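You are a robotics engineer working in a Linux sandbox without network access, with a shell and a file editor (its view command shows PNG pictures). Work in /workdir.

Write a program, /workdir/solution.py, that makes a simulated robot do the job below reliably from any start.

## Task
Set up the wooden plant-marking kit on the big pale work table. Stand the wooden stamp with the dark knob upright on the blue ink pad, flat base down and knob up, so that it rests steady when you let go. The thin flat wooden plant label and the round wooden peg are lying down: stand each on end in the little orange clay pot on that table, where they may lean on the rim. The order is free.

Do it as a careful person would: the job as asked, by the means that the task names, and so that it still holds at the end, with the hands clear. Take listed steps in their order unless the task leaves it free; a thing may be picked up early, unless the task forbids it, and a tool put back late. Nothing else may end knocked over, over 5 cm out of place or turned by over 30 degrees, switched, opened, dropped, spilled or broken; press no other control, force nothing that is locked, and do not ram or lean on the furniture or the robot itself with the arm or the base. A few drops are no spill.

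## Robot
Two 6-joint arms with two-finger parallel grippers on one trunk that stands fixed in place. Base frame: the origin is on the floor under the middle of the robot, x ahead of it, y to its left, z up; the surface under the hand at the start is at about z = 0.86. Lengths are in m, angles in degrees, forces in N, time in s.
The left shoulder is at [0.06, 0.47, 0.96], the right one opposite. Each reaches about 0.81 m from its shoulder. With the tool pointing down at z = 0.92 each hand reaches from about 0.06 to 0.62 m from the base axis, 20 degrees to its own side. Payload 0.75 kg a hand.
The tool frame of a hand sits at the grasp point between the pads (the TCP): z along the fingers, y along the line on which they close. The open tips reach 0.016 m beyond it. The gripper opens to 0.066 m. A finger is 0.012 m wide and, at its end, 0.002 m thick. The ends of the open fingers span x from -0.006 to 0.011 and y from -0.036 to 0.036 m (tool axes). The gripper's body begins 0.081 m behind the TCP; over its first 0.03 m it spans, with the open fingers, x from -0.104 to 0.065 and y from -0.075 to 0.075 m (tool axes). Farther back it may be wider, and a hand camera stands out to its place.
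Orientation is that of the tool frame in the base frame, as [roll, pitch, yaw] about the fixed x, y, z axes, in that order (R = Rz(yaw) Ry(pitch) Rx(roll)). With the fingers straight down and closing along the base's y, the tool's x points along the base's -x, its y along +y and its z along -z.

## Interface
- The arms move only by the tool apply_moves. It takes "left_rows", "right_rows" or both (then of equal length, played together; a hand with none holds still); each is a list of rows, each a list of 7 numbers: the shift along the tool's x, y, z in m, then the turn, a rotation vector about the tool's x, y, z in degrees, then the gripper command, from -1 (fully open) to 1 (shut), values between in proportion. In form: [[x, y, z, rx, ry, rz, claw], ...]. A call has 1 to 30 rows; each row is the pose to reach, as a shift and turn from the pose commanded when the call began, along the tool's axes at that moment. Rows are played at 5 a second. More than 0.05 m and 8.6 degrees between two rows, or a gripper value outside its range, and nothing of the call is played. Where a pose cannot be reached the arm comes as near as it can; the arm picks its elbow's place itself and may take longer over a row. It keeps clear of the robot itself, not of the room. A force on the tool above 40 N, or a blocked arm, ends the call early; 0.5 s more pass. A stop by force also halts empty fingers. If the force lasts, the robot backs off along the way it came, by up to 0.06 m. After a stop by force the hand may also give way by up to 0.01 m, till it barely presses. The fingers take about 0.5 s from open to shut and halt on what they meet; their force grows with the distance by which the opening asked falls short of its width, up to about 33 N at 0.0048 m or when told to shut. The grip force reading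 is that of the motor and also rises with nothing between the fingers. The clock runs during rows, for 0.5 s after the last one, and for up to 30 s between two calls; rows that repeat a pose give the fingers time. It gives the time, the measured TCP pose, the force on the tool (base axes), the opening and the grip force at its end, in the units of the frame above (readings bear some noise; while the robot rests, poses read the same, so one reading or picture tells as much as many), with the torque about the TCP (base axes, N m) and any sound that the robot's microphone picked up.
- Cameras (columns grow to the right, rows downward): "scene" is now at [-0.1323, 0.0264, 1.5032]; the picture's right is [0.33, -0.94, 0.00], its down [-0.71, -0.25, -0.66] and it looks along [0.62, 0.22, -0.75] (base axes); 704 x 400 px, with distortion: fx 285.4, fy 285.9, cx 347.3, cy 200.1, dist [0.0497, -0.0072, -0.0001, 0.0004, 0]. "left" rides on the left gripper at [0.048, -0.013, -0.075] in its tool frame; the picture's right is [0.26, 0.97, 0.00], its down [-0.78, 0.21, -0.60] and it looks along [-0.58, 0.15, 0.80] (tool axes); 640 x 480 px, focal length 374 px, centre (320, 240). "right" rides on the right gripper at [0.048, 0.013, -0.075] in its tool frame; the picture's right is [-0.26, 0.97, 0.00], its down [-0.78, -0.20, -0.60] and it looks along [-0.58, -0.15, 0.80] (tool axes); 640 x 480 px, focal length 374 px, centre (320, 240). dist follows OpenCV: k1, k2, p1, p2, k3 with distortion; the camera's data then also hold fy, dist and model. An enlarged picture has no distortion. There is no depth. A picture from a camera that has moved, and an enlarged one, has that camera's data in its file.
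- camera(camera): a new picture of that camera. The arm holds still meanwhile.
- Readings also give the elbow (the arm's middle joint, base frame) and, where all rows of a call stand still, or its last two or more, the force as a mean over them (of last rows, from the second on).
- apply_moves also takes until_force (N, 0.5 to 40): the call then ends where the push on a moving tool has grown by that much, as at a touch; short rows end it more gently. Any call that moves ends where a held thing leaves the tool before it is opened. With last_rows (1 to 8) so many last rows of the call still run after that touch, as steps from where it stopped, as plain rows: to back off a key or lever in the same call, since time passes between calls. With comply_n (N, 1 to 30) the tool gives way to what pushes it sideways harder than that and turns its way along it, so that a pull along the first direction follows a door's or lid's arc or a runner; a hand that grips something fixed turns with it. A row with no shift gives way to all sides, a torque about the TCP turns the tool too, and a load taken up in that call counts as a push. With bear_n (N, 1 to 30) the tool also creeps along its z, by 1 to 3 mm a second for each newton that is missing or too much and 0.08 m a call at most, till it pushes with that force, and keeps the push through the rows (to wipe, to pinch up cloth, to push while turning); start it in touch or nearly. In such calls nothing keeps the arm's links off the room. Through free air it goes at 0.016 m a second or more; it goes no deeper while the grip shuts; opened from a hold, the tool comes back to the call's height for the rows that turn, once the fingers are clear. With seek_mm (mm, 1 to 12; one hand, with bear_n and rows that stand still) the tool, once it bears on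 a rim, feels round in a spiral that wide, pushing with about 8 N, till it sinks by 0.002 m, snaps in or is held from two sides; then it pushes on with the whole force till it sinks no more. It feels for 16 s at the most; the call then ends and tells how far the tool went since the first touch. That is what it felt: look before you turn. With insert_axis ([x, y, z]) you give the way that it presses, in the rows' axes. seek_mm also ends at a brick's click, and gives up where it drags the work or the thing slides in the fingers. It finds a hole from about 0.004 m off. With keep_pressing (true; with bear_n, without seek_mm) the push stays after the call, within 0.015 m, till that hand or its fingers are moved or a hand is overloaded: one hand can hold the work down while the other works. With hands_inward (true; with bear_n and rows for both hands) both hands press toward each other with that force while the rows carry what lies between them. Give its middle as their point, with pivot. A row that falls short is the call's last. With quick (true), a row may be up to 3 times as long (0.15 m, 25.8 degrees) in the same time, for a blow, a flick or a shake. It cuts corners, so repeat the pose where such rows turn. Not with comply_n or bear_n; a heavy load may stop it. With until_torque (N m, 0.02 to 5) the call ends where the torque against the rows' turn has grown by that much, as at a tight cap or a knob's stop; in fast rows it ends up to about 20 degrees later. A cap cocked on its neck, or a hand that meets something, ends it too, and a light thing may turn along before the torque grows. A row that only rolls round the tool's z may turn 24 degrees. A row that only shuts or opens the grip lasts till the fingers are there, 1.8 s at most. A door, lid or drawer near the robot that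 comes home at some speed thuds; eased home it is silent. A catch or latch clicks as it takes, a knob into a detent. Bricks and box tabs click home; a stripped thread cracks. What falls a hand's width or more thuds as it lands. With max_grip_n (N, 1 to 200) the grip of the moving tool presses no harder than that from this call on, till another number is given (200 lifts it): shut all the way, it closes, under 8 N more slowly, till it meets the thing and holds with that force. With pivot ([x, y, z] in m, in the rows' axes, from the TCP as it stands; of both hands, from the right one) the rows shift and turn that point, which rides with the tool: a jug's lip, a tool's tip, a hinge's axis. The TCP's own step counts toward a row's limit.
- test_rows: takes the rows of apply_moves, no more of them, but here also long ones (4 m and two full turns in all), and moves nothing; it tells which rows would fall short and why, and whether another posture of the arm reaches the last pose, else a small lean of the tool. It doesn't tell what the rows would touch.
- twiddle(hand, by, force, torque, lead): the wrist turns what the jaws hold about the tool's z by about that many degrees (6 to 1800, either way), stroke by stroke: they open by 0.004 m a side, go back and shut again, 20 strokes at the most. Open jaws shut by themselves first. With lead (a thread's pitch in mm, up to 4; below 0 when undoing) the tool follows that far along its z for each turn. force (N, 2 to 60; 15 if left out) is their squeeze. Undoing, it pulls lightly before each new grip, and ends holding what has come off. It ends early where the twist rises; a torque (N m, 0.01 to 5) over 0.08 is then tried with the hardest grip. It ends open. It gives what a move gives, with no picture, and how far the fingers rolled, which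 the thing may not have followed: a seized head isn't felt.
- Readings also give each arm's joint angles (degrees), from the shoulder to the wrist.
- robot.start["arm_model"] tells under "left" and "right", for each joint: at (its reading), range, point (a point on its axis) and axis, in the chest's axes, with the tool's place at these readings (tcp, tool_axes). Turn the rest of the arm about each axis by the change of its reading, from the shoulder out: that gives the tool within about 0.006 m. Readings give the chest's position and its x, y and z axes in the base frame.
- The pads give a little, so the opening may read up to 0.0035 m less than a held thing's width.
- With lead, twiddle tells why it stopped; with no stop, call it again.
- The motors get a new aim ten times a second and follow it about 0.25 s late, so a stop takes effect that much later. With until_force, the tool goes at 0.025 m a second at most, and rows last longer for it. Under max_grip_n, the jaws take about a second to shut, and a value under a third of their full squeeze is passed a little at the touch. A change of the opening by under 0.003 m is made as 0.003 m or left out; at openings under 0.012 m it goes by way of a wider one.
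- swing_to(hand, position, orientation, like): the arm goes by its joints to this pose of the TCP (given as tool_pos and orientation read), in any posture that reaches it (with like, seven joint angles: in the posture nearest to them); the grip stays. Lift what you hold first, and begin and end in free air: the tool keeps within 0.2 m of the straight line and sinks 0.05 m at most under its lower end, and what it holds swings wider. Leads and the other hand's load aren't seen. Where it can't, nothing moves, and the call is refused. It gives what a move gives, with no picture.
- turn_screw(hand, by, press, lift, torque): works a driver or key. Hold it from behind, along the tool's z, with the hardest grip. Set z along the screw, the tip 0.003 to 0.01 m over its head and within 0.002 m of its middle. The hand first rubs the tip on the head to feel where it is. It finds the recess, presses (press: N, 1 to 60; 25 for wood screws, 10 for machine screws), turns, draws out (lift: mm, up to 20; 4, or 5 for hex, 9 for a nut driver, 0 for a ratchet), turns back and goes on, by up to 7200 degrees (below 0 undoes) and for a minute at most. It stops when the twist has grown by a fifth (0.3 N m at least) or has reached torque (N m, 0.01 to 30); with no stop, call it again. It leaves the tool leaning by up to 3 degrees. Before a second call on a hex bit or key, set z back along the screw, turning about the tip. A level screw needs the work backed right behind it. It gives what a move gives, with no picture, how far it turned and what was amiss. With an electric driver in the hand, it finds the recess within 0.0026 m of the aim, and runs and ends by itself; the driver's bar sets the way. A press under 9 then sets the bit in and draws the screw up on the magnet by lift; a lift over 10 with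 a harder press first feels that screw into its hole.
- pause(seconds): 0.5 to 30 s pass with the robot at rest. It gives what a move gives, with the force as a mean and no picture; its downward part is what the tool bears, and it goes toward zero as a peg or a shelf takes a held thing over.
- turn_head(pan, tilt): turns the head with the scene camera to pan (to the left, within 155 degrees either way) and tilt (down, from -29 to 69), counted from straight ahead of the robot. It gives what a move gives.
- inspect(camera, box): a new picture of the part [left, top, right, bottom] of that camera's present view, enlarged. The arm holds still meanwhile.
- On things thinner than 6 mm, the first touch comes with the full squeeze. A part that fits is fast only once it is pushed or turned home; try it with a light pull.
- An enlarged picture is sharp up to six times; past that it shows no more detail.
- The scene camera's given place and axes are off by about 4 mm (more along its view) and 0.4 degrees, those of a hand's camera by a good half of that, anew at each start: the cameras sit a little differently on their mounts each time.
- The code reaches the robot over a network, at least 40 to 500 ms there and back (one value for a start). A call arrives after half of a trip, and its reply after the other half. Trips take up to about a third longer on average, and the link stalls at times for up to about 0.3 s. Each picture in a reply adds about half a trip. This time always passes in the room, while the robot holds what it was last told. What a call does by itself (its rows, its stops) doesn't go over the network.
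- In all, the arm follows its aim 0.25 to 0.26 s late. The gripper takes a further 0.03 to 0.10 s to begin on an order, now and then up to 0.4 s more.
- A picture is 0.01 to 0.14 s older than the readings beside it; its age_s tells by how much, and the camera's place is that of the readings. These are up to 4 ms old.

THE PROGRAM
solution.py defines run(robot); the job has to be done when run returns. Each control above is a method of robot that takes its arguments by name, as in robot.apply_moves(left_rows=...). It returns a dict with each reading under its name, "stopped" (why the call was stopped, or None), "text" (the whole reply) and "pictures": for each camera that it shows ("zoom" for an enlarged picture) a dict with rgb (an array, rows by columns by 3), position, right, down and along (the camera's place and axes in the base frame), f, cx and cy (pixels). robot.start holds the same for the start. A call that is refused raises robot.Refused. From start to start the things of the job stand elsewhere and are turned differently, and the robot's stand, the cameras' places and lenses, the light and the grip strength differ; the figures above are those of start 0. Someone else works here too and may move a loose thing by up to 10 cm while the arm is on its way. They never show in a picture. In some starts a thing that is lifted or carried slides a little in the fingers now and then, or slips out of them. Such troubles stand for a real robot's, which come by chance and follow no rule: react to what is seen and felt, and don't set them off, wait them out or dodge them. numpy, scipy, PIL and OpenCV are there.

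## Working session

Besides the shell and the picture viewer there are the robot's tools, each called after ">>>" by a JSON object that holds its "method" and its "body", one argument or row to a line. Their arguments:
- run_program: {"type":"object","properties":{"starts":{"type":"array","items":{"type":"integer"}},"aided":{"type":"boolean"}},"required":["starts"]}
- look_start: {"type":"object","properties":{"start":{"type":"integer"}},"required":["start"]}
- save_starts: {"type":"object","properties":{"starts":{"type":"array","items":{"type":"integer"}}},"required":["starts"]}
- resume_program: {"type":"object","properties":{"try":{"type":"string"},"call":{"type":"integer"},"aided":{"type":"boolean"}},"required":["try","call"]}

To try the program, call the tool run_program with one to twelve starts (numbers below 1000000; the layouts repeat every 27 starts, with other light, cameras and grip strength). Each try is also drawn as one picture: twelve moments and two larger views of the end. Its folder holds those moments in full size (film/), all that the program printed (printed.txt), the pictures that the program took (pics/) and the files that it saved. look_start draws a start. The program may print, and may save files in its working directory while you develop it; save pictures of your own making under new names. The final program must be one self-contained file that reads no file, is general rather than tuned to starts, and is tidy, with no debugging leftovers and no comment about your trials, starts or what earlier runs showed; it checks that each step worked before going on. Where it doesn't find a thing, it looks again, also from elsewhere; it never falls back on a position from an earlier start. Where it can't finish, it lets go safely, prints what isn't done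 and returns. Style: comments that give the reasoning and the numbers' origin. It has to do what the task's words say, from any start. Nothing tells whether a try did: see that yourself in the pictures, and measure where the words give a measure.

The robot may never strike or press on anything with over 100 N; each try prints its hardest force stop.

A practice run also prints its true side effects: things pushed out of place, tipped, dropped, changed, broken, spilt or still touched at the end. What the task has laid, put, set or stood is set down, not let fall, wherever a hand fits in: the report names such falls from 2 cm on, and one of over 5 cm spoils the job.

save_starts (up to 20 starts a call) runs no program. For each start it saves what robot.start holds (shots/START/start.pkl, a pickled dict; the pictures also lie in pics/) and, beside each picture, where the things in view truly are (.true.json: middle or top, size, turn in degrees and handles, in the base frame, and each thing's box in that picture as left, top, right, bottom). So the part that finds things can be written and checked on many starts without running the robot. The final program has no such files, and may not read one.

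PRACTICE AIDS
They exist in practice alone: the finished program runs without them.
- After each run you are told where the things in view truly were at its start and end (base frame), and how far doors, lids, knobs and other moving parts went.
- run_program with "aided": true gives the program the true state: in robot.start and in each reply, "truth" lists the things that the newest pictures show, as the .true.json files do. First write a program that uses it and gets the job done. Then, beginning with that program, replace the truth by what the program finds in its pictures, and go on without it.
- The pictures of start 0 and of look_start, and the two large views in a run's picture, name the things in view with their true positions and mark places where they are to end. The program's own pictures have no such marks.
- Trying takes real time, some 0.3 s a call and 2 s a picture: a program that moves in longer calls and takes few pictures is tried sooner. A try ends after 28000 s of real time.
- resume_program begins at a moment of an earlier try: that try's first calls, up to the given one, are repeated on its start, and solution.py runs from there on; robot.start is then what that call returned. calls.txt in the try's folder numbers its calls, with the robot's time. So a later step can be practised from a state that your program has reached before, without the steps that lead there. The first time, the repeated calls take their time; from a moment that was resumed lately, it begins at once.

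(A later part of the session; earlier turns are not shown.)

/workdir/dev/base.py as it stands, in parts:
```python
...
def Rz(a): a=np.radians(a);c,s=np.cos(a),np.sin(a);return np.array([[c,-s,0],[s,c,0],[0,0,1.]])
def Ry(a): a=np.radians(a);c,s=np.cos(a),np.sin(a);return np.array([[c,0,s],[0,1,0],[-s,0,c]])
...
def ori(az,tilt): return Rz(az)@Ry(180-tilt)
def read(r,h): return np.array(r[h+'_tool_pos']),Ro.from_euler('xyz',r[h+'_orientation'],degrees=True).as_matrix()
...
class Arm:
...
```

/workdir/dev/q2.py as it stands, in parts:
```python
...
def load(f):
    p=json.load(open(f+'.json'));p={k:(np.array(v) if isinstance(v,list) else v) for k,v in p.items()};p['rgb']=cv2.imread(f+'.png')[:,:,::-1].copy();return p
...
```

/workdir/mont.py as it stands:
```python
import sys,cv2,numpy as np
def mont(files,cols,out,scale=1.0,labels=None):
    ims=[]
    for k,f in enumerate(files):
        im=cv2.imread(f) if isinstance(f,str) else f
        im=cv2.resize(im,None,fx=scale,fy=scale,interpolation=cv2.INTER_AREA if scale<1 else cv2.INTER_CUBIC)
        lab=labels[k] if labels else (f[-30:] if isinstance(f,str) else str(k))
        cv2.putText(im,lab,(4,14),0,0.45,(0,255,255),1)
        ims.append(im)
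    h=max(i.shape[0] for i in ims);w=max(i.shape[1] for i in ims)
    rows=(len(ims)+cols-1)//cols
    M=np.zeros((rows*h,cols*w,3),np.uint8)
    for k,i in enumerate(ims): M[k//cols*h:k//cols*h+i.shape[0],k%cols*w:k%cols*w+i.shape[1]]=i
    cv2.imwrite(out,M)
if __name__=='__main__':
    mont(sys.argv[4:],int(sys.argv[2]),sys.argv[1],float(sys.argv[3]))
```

View /workdir/v/a.png

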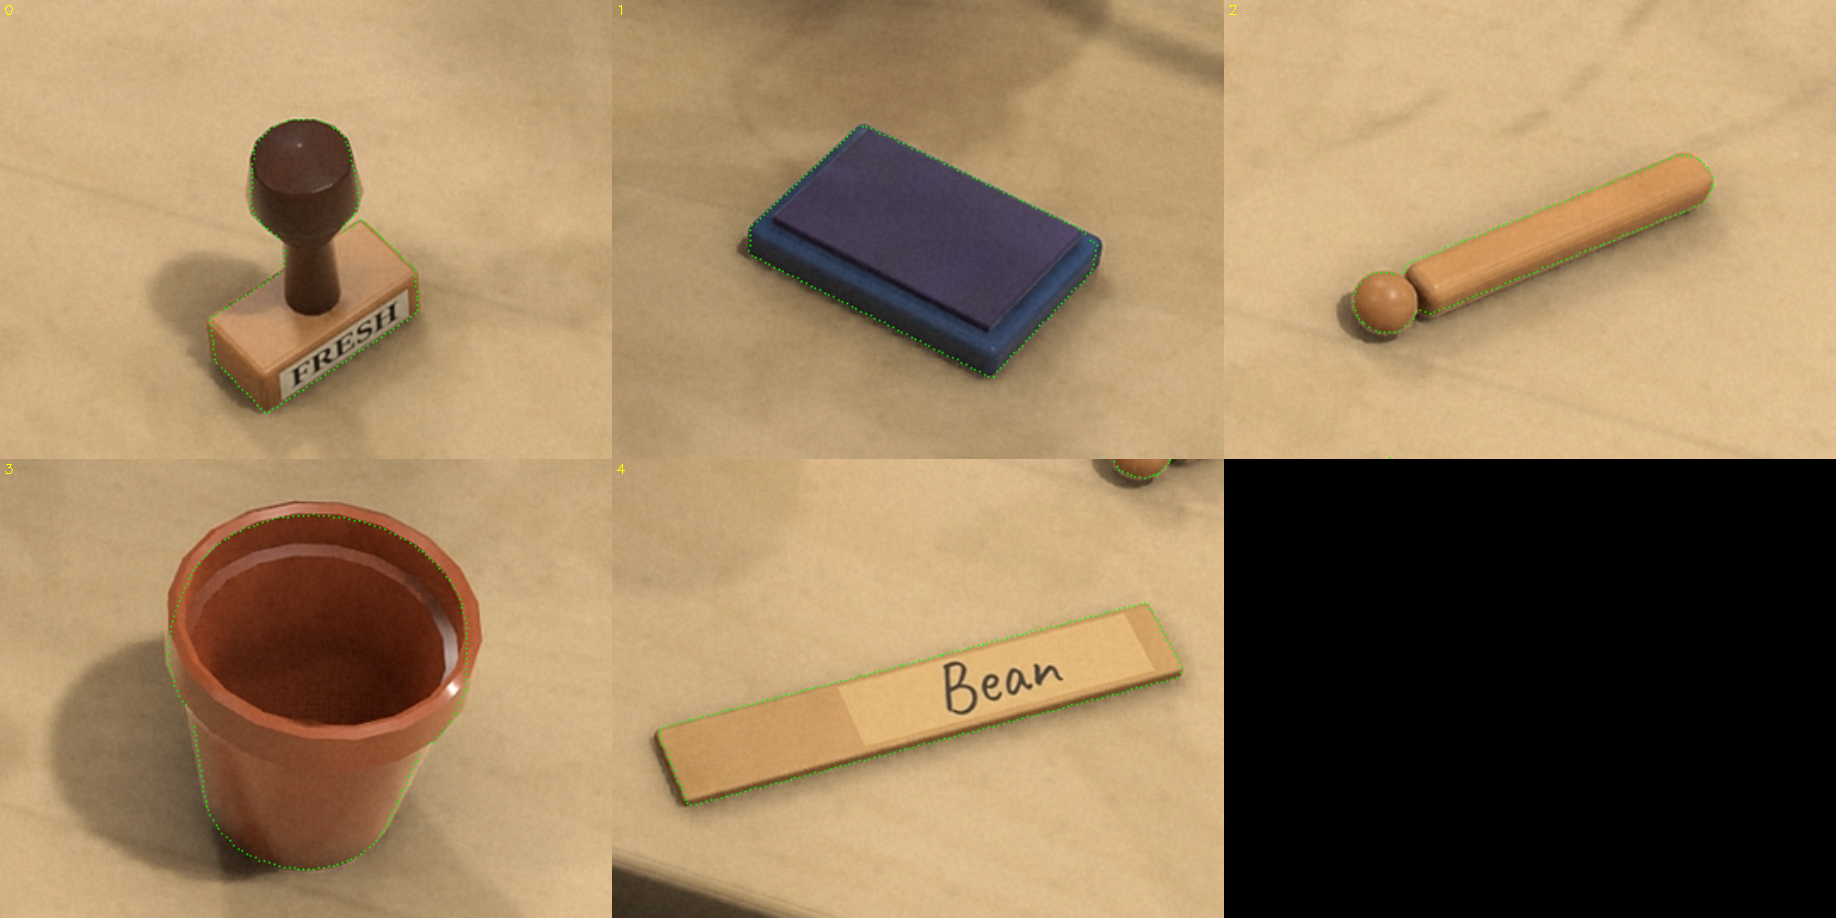

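```bash
cd /workdir; cat > dev/kin0.py <<'E'
L1,L2,L3,OFF=np.hypot(.3,.06),.3,.2,np.degrees(np.arctan2(.06,.3))
def shoulder(h): return np.array([.06,.47 if h=='left' else -.47,.96])
def fk(h,q):
    s=-1 if h=='left' else 1
    A=Rz(s*q[0]);e=shoulder(h)+A@Ry(q[1]+OFF)@[0,0,L1];B=A@Ry(q[1]+q[2]);w=e+B[:,2]*L2
    R=B@Rz(s*q[3])@Ry(q[4])@Rz(s*q[5]);return w+R[:,2]*L3,R
def ik(h,p,R):
    s=-1 if h=='left' else 1
    w=p-R[:,2]*L3-shoulder(h);r=np.hypot(*w[:2]);d=np.linalg.norm(w)
    if d>L1+L2-.002:return None
    az=np.degrees(np.arctan2(w[1],w[0]));a=np.degrees(np.arctan2(r,w[2]))
    up=a-np.degrees(np.arccos((L1**2+d*d-L2**2)/(2*L1*d)));fo=a+np.degrees(np.arccos((L2**2+d*d-L1**2)/(2*L2*d)))
    M=(Rz(az)@Ry(fo)).T@R
    return np.array([s*az,up-OFF,fo-up+OFF,s*np.degrees(np.arctan2(M[1,2],M[0,2])),np.degrees(np.arccos(M[2,2])),s*np.degrees(np.arctan2(M[2,1],-M[2,0]))])
def joints(r,h): return np.delete(r[h+'_joint angles'],2)
def ok(q): return q is not None and abs(q[3])<100 and 12<q[4]<122 and abs(q[5])<170 and q[1]<66 and q[2]>18
def goq(A,q,g=None):
    q0=ik(A.h,A.p,A.R);g=A.g if g is None else g
    for n in range(2,90):
        P=[fk(A.h,q0+(q-q0)*k/n) for k in range(n+1)]
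        if all(np.linalg.norm(a[0]-b[0])<.045 and Ro.from_matrix(a[1].T@b[1]).magnitude()<np.radians(8) for a,b in zip(P,P[1:])):break
    P=P[1:]
    while P:
        rows=[[*map(float,A.R.T@(p-A.p)),*map(float,Ro.from_matrix(A.R.T@R).as_rotvec(degrees=True)),g] for p,R in P[:20]]
        A.last=A.r.apply_moves(**{A.h+'_rows':rows});A.p,A.R=P[:20][-1];P=P[20:];A.g=g
    print(A.h,'q',q.round(1),'dq',(joints(A.last,A.h)-q).round(1),'dir',np.sign(q-q0),A.last['stopped'])
E
cat > dev/e3.py <<'E'
def run(robot):
    A={h:Arm(robot,h) for h in('left','right')};log=[];T={}
    def shot(c,box=None):
        r=robot.camera(camera=c) if box is None else robot.inspect(camera=c,box=[int(b) for b in box])
        for t in r['truth']:T[t['name']]=t
        p=list(r['pictures'].values())[0]
        log.append(dict(cam=c,box=box,pic=p,truth=dict(T),read={k:v for k,v in A[c].last.items() if k!='pictures'} if c in A else None))
        return p
    def park(h): goq(A[h],ik(h,np.array([.25,.55 if h=='left' else -.55,1.16]),ori(0,0)))
    park('left');park('right')
    robot.turn_head(pan=0,tilt=45)
    p=shot('scene');f=p['f']/285
    v0=p['cy']-38*f;v1=p['cy']+112*f;w=(v1-v0)*704/400
    shot('scene',[p['cx']-w+15,v0,p['cx']+15,v1]);shot('scene',[p['cx']-15,v0,p['cx']+w-15,v1])
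    rng=np.random.default_rng(int(p['f']*10))
    c=np.mean([T[n]['centre'] for n in['seedling pot','rubber stamp','plant label','dolly peg']],0);c[2]=.86
    for h in A:
        n=0
        for _ in range(4000):
            R=ori(rng.uniform(-180,180),rng.uniform(-40,40))@Rz(rng.uniform(-30,30))
            d=R@[-.42,0,.9]
            if d[2]>-.55:continue
            pos=c+rng.normal(0,.03,3)*[1,1,0]-d*rng.uniform(.2,.3)/-d[2]
            q=ik(h,pos,R)
            if not ok(q) or pos[0]>.38 or (pos-R[:,2]*.2)[0]>.42 or pos[0]<.2 or abs(pos[1]-shoulder(h)[1])>.62:continue
            if np.hypot(*(pos-shoulder(h))[:2])<.25:continue
            goq(A[h],q);shot(h);n+=1
            if n==5:break
        park(h)
    pickle.dump(log,open('log.pkl','wb'))
E
cat dev/base.py dev/kin0.py dev/e3.py > solution.py; python3 - <<'E'
exec(open('/workdir/solution.py').read())
for i in range(5):
    s=pickle.load(open(f'/workdir/shots/{i}/start.pkl','rb'))
    for h in('left','right'):
        q=joints(s,h);p,R=fk(h,q);a,B=read(s,h);print((p-a)*1000,Ro.from_matrix(R@B.T).as_rotvec(degrees=True),ik(h,a,B)-q)
E
```

```text
[ 0.3905 -0.525  -0.4081] [-0.0582  0.0333 -0.0201] [ 0.0267 -0.1017  0.0529 -0.0642  0.0717  0.0335]
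[ 0.2423  0.4733 -0.9038] [-0.0576  0.0648  0.0375] [ 0.0105 -0.1616  0.0875 -0.0313 -0.0075  0.0358]
[ 0.4098 -0.2541 -0.2171] [0.0134 0.0372 0.0017] [ 0.0402 -0.1533  0.2131 -0.0279 -0.0894  0.0279]
[ 0.0178  0.0834 -0.373 ] [-0.0308  0.0564  0.0981] [ 0.0054 -0.0428 -0.0195 -0.0221  0.0023  0.0993]
[ 0.5105 -0.3751 -0.3758] [-0.0296  0.1034 -0.0484] [ 0.0213 -0.1214  0.0148 -0.076   0.0221  0.0328]
[ 0.3033  0.0302 -0.2585] [-0.0056  0.1002  0.1324] [-0.0125 -0.1023  0.0346  0.0067 -0.0327  0.122 ]
[ 0.0071 -0.0388 -0.2839] [-0.0195  0.0395 -0.1155] [ 0.0195 -0.0097 -0.0449 -0.0385  0.0345  0.1287]
[ 0.6202  0.0098 -0.3525] [-0.0036  0.0996  0.0324] [-0.0059 -0.1535  0.0591  0.0042 -0.0053  0.0279]
[ 0.4032 -0.2597 -0.2138] [-0.0481  0.0059 -0.118 ] [ 0.002  -0.0781  0.0523 -0.0477  0.0319  0.1113]
[ 0.5197  0.3205 -0.3528] [-0.0001  0.1     0.1   ] [-0.0763 -0.1356  0.0438  0.0002 -0.0082  0.0238]
```

>>> {"method": "run_program", "body": {
  "starts": [0,17,23,9],
  "aided": true
}}

```text
start 0: the program ran to its end; ended at 73 s after 34 calls; force stops 0; side effects: none; picture: runs/005_start0/film.png
truly, at the start (base frame, m): rubber stamp middle [0.306, 0.234, 0.896], turned -30.0 degrees; ink pad middle [0.546, 0.146, 0.867], turned -108.0 degrees; dolly peg middle [0.368, -0.087, 0.867], turned 133.0 degrees; seedling pot middle [0.358, 0.096, 0.894], turned 80.0 degrees; plant label middle [0.258, -0.02, 0.862], turned -145.0 degrees; coffee mill crank middle [0.619, -0.04, 1.051], turned to 0.0 degrees (shut 0.0, open 360.0); grain mill crank middle [0.597, 0.357, 0.965], turned to 0.0 degrees (shut 0.0, open 360.0)
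truly, at the end (base frame, m): rubber stamp middle [0.306, 0.234, 0.896], turned -30.0 degrees; ink pad middle [0.546, 0.146, 0.867], turned -108.0 degrees; dolly peg middle [0.368, -0.087, 0.867], turned 133.0 degrees; seedling pot middle [0.358, 0.096, 0.894], turned 80.0 degrees; plant label middle [0.258, -0.02, 0.862], turned -145.0 degrees; nutcracker ram middle [0.65, -0.62, 1.05], slid to 0.0 (shut 0.0, open 0.06); citrus press ram middle [0.65, -0.4, 1.122], slid to 0.0 (shut 0.0, open 0.075); grain mill crank middle [0.597, 0.357, 0.965], turned to 0.0 degrees (shut 0.0, open 360.0)
truly, parts that move: coffee mill crank turns from 0 (shut) to 360 (open) degrees: 0 at the start, 0 to 0 on the way, 0 at the end; grain mill crank turns from 0 (shut) to 360 (open) degrees: 0 at the start, 0 to 0 on the way, 0 at the end; nutcracker ram slides from 0 (shut) to 60 (open) mm: 0 at the start, 0 to 0 on the way, 0 at the end; citrus press ram slides from 0 (shut) to 75 (open) mm: 0 at the start, 0 to 0 on the way, 0 at the end
left q [-22.8 -25.6  95.4   0.  110.2 -22.8] dq [-1.   1.1 -0.1  0.7 -0.2 -0.9] dir [-1. -1.  1. -1.  1. -1.] None
right q [-22.8 -25.6  95.4   0.  110.2 -22.8] dq [-1.5  1.3 -0.   1.1  0.  -1.2] dir [-1. -1.  1. -1. -1. -1.] None
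left q [ 42.5  25.4  48.4  34.2  99.9 121.9] dq [-0.4 -0.5  0.5 -0.3  0.2 -0.6] dir [ 1.  1. -1.  1. -1.  1.] None
left q [ 53.1  20.6  44.8  -5.9 119.9 -30.2] dq [-0.1  1.6 -0.1  0.2 -0.3  0.2] dir [ 1. -1. -1. -1.  1. -1.] None
left q [ 35.5  -1.6  85.9   8.6  86.9 -45.2] dq [-0.2  1.5 -0.9 -0.3  0.8 -0.2] dir [-1. -1.  1.  1. -1. -1.] None
left q [ 54.1  -4.7  95.7  10.1  58.8 130.5] dq [-0.   1.2 -0.2 -0.3  0.2 -0.1] dir [ 1. -1.  1.  1. -1.  1.] None
left q [ 72.3  18.9  56.4 -18.5 115.8 -32.4] dq [ 0.  -0.4  0.3 -0.1 -0.2  0.3] dir [ 1.  1. -1. -1.  1. -1.] None
left q [-22.8 -25.6  95.4   0.  110.2 -22.8] dq [-1.2  1.3 -0.2  0.9  0.2 -1.4] dir [-1. -1.  1.  1. -1.  1.] None
right q [ 68.6  30.6  34.5   4.1  91.1 151.6] dq [ 0.  -1.   1.1 -0.3 -0.2 -0.5] dir [ 1.  1. -1.  1. -1.  1.] None
right q [  66.4   34.1   35.    -1.5   88.2 -150.5] dq [ 0.2 -0.2 -0.2 -0.1  0.2  0.2] dir [-1.  1.  1. -1. -1. -1.] None
right q [ 53.4  17.3  60.3  25.9  81.  106.1] dq [-0.   1.4 -0.2 -0.1  0.2 -0.4] dir [-1. -1.  1.  1. -1.  1.] None
right q [ 46.2 -36.4 117.5   7.7  72.2 -40.8] dq [-0.3  0.2 -0.2  0.7  0.3 -0.3] dir [-1. -1.  1. -1. -1. -1.] None
right q [ 70.8  18.1  49.2  -2.  109.9   4.9] dq [-0.  -0.9  0.7 -0.2 -0.5 -0.2] dir [ 1.  1. -1. -1.  1.  1.] None
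right q [-22.8 -25.6  95.4   0.  110.2 -22.8] dq [-1.5  1.2  0.3  1.1 -0.4 -1.5] dir [-1. -1.  1.  1.  1. -1.] None

start 17: the program ran to its end; ended at 58 s after 31 calls; force stops 0; side effects: none; picture: runs/005_start17/film.png
truly, at the start (base frame, m): rubber stamp middle [0.423, 0.107, 0.896], turned -19.0 degrees; ink pad middle [0.517, 0.082, 0.867], turned 55.0 degrees; dolly peg middle [0.493, -0.228, 0.867], turned -177.0 degrees; seedling pot middle [0.5, -0.063, 0.894], turned 87.0 degrees; plant label middle [0.418, -0.047, 0.862], turned -13.0 degrees; coffee mill crank middle [0.619, 0.06, 1.051], turned to 0.0 degrees (shut 0.0, open 360.0); citrus press ram middle [0.65, -0.3, 1.122], slid to 0.0 (shut 0.0, open 0.075); drinking glass middle [0.65, -0.3, 0.91], turned -71.0 degrees
truly, at the end (base frame, m): rubber stamp middle [0.423, 0.107, 0.896], turned -19.0 degrees; ink pad middle [0.517, 0.082, 0.867], turned 55.0 degrees; dolly peg middle [0.493, -0.228, 0.867], turned -177.0 degrees; seedling pot middle [0.5, -0.063, 0.894], turned 87.0 degrees; plant label middle [0.418, -0.047, 0.862], turned -13.0 degrees; grain mill crank middle [0.597, 0.457, 0.965], turned to 0.0 degrees (shut 0.0, open 360.0); nutcracker ram middle [0.65, -0.52, 1.05], slid to 0.0 (shut 0.0, open 0.06)
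truly, parts that move: coffee mill crank turns from 0 (shut) to 360 (open) degrees: 0 at the start, 0 to 0 on the way, 0 at the end; citrus press ram slides from 0 (shut) to 75 (open) mm: 0 at the start, 0 to 0 on the way, 0 at the end; grain mill crank turns from 0 (shut) to 360 (open) degrees: 0 at the start, 0 to 0 on the way, 0 at the end; nutcracker ram slides from 0 (shut) to 60 (open) mm: 0 at the start, 0 to 0 on the way, 0 at the end; citrus press lever turns from 0 (shut) to 110 (open) degrees: 0 at the start, 0 to 0 on the way, 0 at the end
left q [-22.8 -25.6  95.4   0.  110.2 -22.8] dq [-1.5  1.4 -0.1  1.   0.  -1.4] dir [-1. -1.  1. -1. -1. -1.] None
right q [-22.8 -25.6  95.4   0.  110.2 -22.8] dq [-0.8  0.8  0.2  0.7 -0.3 -0.8] dir [-1. -1.  1.  1.  1. -1.] None
left q [ 68.6 -20.7 111.  -10.6  63.1  31.2] dq [-0.5 -1.  -0.3  0.2  0.6 -0.3] dir [ 1.  1.  1. -1. -1.  1.] None
left q [49.3  6.1 82.2  2.9 70.9 -9.6] dq [ 0.2 -1.   0.9 -0.3 -0.3  0.4] dir [-1.  1. -1.  1.  1. -1.] None
left q [ 49.   24.9  41.3   0.1 113.2 -25.8] dq [ 0.  -0.8  0.8  0.3 -0.4  0.1] dir [-1.  1. -1. -1.  1. -1.] None
left q [59.7 15.6 69.2 -4.8 74.2 -8.8] dq [-0.2  1.7 -0.9  0.1  0.9 -0.6] dir [ 1. -1.  1. -1. -1.  1.] None
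left q [  63.8   23.7   48.2  -18.    73.8 -124.4] dq [-0.2 -0.5  0.4  0.1 -0.   0.2] dir [ 1.  1. -1. -1. -1. -1.] None
left q [-22.8 -25.6  95.4   0.  110.2 -22.8] dq [-1.7  1.2 -0.2  1.1 -0.4 -2. ] dir [-1. -1.  1.  1.  1.  1.] None
right q [61.1 22.7 54.1 -5.2 99.3 50.7] dq [-0.3 -0.5  1.   0.2 -0.2 -0.4] dir [ 1.  1. -1. -1. -1.  1.] None
right q [ 29.6 -26.2 104.    6.8  80.8 -39. ] dq [ 0.1  0.7 -0.4 -0.1  0.2  0.5] dir [-1. -1.  1.  1. -1. -1.] None
right q [ 48.7  26.4  41.5   0.3 112.7   8.8] dq [-0.1 -1.3  1.7  0.2 -0.8 -0.3] dir [ 1.  1. -1. -1.  1.  1.] None
right q [  67.3   17.9   56.5  -30.4   80.1 -143.8] dq [ 0.   1.4  0.2 -0.  -0.1  0.5] dir [ 1. -1.  1. -1. -1. -1.] None
right q [ 70.   15.4  50.   -5.1 111.1  74.7] dq [ 0.1  1.5 -0.  -0.5  0.  -0.3] dir [ 1. -1. -1.  1.  1.  1.] None
right q [-22.8 -25.6  95.4   0.  110.2 -22.8] dq [-1.3  1.  -0.2  0.9  0.  -0.9] dir [-1. -1.  1.  1. -1. -1.] None

start 23: the program ran to its end; ended at 49 s after 29 calls; force stops 0; side effects: none; picture: runs/005_start23/film.png
truly, at the start (base frame, m): rubber stamp middle [0.251, 0.01, 0.896], turned 48.0 degrees; ink pad middle [0.41, 0.145, 0.867], turned -179.0 degrees; dolly peg middle [0.461, -0.224, 0.867], turned 48.0 degrees; seedling pot middle [0.359, -0.065, 0.894], turned -167.0 degrees; plant label middle [0.286, -0.122, 0.862], turned 168.0 degrees; coffee mill crank middle [0.619, 0.01, 1.051], turned to 0.0 degrees (shut 0.0, open 360.0); citrus press ram middle [0.65, -0.35, 1.122], slid to 0.0 (shut 0.0, open 0.075); drinking glass middle [0.65, -0.35, 0.91], turned -71.0 degrees
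truly, at the end (base frame, m): rubber stamp middle [0.251, 0.01, 0.896], turned 48.0 degrees; ink pad middle [0.41, 0.145, 0.867], turned -179.0 degrees; dolly peg middle [0.461, -0.224, 0.867], turned 48.0 degrees; seedling pot middle [0.359, -0.065, 0.894], turned -167.0 degrees; plant label middle [0.286, -0.122, 0.862], turned 168.0 degrees; nutcracker ram middle [0.65, -0.57, 1.05], slid to 0.0 (shut 0.0, open 0.06); grain mill crank middle [0.597, 0.407, 0.965], turned to 0.0 degrees (shut 0.0, open 360.0)
truly, parts that move: coffee mill crank turns from 0 (shut) to 360 (open) degrees: 0 at the start, 0 to 0 on the way, 0 at the end; citrus press ram slides from 0 (shut) to 75 (open) mm: 0 at the start, 0 to 0 on the way, 0 at the end; grain mill crank turns from 0 (shut) to 360 (open) degrees: 0 at the start, 0 to 0 on the way, 0 at the end; nutcracker ram slides from 0 (shut) to 60 (open) mm: 0 at the start, 0 to 0 on the way, 0 at the end; citrus press lever turns from 0 (shut) to 110 (open) degrees: 0 at the start, 0 to 0 on the way, 0 at the end; nutcracker lever turns from 0 (shut) to 110 (open) degrees: 0 at the start, 0 to 0 on the way, 0 at the end
left q [-22.8 -25.6  95.4   0.  110.2 -22.8] dq [-1.5  1.3 -0.   1.1 -0.4 -1.5] dir [-1. -1.  1.  1.  1. -1.] None
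right q [-22.8 -25.6  95.4   0.  110.2 -22.8] dq [-0.7  1.1 -0.2  0.8 -0.3 -0.5] dir [-1. -1.  1. -1.  1. -1.] None
left q [ 58.   26.4  51.8   3.2  97.3 -31. ] dq [-0.3 -1.   1.6 -0.2 -0.5 -0. ] dir [ 1.  1. -1.  1. -1. -1.] None
left q [ 35.7   0.8  82.6  20.8  89.5 -45.9] dq [-0.3  0.4  1.1  0.4 -0.4 -0.4] dir [-1. -1.  1.  1. -1. -1.] None
left q [  61.    38.4   34.     2.1   78.6 -168.6] dq [-0.1 -0.8  1.   0.  -0.   0.3] dir [ 1.  1. -1. -1. -1. -1.] None
left q [ 23.8  -3.9  81.1  24.9  93.  -76.1] dq [-0.4  0.9 -0.2  0.3 -0.  -0.9] dir [-1. -1.  1.  1.  1.  1.] None
left q [ 63.7  27.2  42.4  -1.8 103.    1.4] dq [-0.2 -0.6  0.5  0.1 -0.1 -0.5] dir [ 1.  1. -1. -1.  1.  1.] None
left q [-22.8 -25.6  95.4   0.  110.2 -22.8] dq [-1.5  1.2 -0.4  1.3 -0.1 -1.3] dir [-1. -1.  1.  1.  1. -1.] None
right q [  8.8  -6.2 100.5  25.5  84.3 -87.1] dq [-0.6 -0.6 -0.1  0.1  0.3 -0.1] dir [ 1.  1.  1.  1. -1. -1.] None
right q [ 42.5  22.3  59.5  16.5 115.1  16.5] dq [-0.4 -0.7  0.8  0.2 -0.5 -0.6] dir [ 1.  1. -1. -1.  1.  1.] None
right q [ 44.9  10.4  74.3  -3.7  97.4 -44.5] dq [-0.   1.5 -0.3  0.   0.2  0.5] dir [ 1. -1.  1. -1. -1. -1.] None
right q [60.3 -9.2 86.2 -2.6 98.5 20.8] dq [-0.   1.2 -0.6 -0.3 -0.3 -0.2] dir [ 1. -1.  1.  1.  1.  1.] None
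right q [  62.5   22.4   54.8  -14.7  103.1 -101.2] dq [ 0.1 -0.5  0.5 -0.3 -0.   0.6] dir [ 1.  1. -1. -1.  1. -1.] None
right q [-22.8 -25.6  95.4   0.  110.2 -22.8] dq [-1.4  0.7 -0.2  1.   0.  -1.4] dir [-1. -1.  1.  1.  1.  1.] None

start 9: the program ran to its end; ended at 69 s after 31 calls; force stops 0; side effects: none; picture: runs/005_start9/film.png
truly, at the start (base frame, m): rubber stamp middle [0.336, 0.099, 0.896], turned -135.0 degrees; ink pad middle [0.327, 0.318, 0.867], turned -170.0 degrees; dolly peg middle [0.253, -0.07, 0.867], turned 22.0 degrees; seedling pot middle [0.428, -0.048, 0.894], turned -173.0 degrees; plant label middle [0.337, -0.009, 0.862], turned -173.0 degrees; coffee mill crank middle [0.619, 0.06, 1.051], turned to 0.0 degrees (shut 0.0, open 360.0); grain mill crank middle [0.597, 0.457, 0.965], turned to 0.0 degrees (shut 0.0, open 360.0); citrus press ram middle [0.65, -0.3, 1.122], slid to 0.0 (shut 0.0, open 0.075)
truly, at the end (base frame, m): rubber stamp middle [0.336, 0.099, 0.896], turned -135.0 degrees; ink pad middle [0.327, 0.318, 0.867], turned -170.0 degrees; dolly peg middle [0.253, -0.07, 0.867], turned 22.0 degrees; seedling pot middle [0.428, -0.048, 0.894], turned -173.0 degrees; plant label middle [0.337, -0.009, 0.862], turned -173.0 degrees; nutcracker ram middle [0.65, -0.52, 1.05], slid to 0.0 (shut 0.0, open 0.06); grain mill crank middle [0.597, 0.457, 0.965], turned to 0.0 degrees (shut 0.0, open 360.0)
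truly, parts that move: coffee mill crank turns from 0 (shut) to 360 (open) degrees: 0 at the start, 0 to 0 on the way, 0 at the end; grain mill crank turns from 0 (shut) to 360 (open) degrees: 0 at the start, 0 to 0 on the way, 0 at the end; citrus press ram slides from 0 (shut) to 75 (open) mm: 0 at the start, 0 to 0 on the way, 0 at the end; nutcracker ram slides from 0 (shut) to 60 (open) mm: 0 at the start, 0 to 0 on the way, 0 at the end; citrus press lever turns from 0 (shut) to 110 (open) degrees: 0 at the start, 0 to 0 on the way, 0 at the end
left q [-22.8 -25.6  95.4   0.  110.2 -22.8] dq [-0.6  0.9 -0.   0.7 -0.5 -0.5] dir [-1. -1.  1.  1.  1. -1.] None
right q [-22.8 -25.6  95.4   0.  110.2 -22.8] dq [-1.   1.3  0.5  1.  -0.8 -0.8] dir [-1. -1.  1.  1.  1. -1.] None
left q [ 43.8  17.6  56.1   7.6 108.1 -78.1] dq [-0.2 -1.   1.1 -0.2  0.   0.2] dir [ 1.  1. -1.  1. -1. -1.] None
left q [ 58.8   9.3  67.9   6.5  65.4 143.7] dq [-0.   1.7 -0.6 -0.2  0.7 -0.1] dir [ 1. -1.  1. -1. -1.  1.] None
left q [  67.    31.8   36.3  -18.1   90.2 -137.2] dq [-0.   0.1 -0.4 -0.1  0.4  0. ] dir [ 1.  1. -1. -1.  1. -1.] None
left q [  54.    15.2   57.1  -16.1   94.  -114.1] dq [ 0.1  1.2  0.1 -0.  -0.6 -0.5] dir [-1. -1.  1.  1.  1.  1.] None
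left q [ 74.8  21.2  52.2  -6.7 103.1  46.7] dq [ 0.2 -0.2 -0.1 -0.4  0.2  0. ] dir [ 1.  1. -1.  1.  1.  1.] None
left q [-22.8 -25.6  95.4   0.  110.2 -22.8] dq [-0.6  1.  -0.5  0.8  0.1 -0.6] dir [-1. -1.  1.  1.  1. -1.] None
right q [ 56.3  20.4  56.9  20.3  88.2 106. ] dq [ 0.1 -1.3  1.1 -0.3  0.2 -0.3] dir [ 1.  1. -1.  1. -1.  1.] None
right q [ 62.    7.3  66.7  -2.  101.3   6.6] dq [-0.1  1.3 -0.7  0.2  0.1  0.5] dir [ 1. -1.  1. -1.  1. -1.] None
right q [ 63.8  16.2  57.1   8.1  80.5 137.5] dq [ 0.1 -0.6  0.4 -0.4  0.2 -0.3] dir [ 1.  1. -1.  1. -1.  1.] None
right q [ 55.4  36.3  29.8   0.3 113.6 -56.7] dq [ 0.2 -0.1 -0.3  0.   0.2  0.2] dir [-1.  1. -1. -1.  1. -1.] None
right q [ 19.6 -12.1 102.2  26.   79.8 -83.5] dq [ 0.   1.9 -1.2  0.4  0.6 -0.4] dir [-1. -1.  1.  1. -1. -1.] None
right q [-22.8 -25.6  95.4   0.  110.2 -22.8] dq [-1.8  1.5  1.1  1.6 -0.7 -2. ] dir [-1. -1. -1. -1.  1.  1.] None
```

```bash
cd /workdir; ls runs
```

```text
003_start0
004_start0
005_start0
005_start17
005_start23
005_start9
```

```bash
cd /workdir; cat > dev/q3.py <<'E'
import sys;sys.path.insert(0,'dev');sys.path.insert(0,'.')
from base import *
from mont import mont
ims=[]
for s,ks in [(17,[1,2,9]),(23,[2]),(9,[3])]:
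    log=pickle.load(open(f'runs/005_start{s}/log.pkl','rb'))
    for k in ks:
        rgb=log[k]['pic']['rgb'];f=np.log(cv2.GaussianBlur(rgb.astype('f4'),(0,0),1)+4)
        a=f[...,0]-f[...,1];b=f[...,2]-f[...,1];m=f[...,1]>np.log(120)
        print(s,k,np.median(rgb[m],0),np.median(a[m]),np.median(b[m]))
        g=lambda x:cv2.cvtColor(np.clip(128+x*400,0,255).astype('u1'),cv2.COLOR_GRAY2BGR)
        ims+=[rgb[:,:,::-1].copy(),g(a-np.median(a[m])),g(b-np.median(b[m]))]
mont(ims,3,'v/a.png',.8)
E
python3 dev/q3.py
```

```text
17 1 [254. 231. 175.] 0.09177256 -0.27126408
17 2 [254. 235. 179.] 0.07507563 -0.26885986
17 9 [241. 202. 151.] 0.15634799 -0.28138375
23 2 [217. 184. 138.] 0.15989852 -0.28466892
9 3 [231. 202. 153.] 0.13170624 -0.26762867
```

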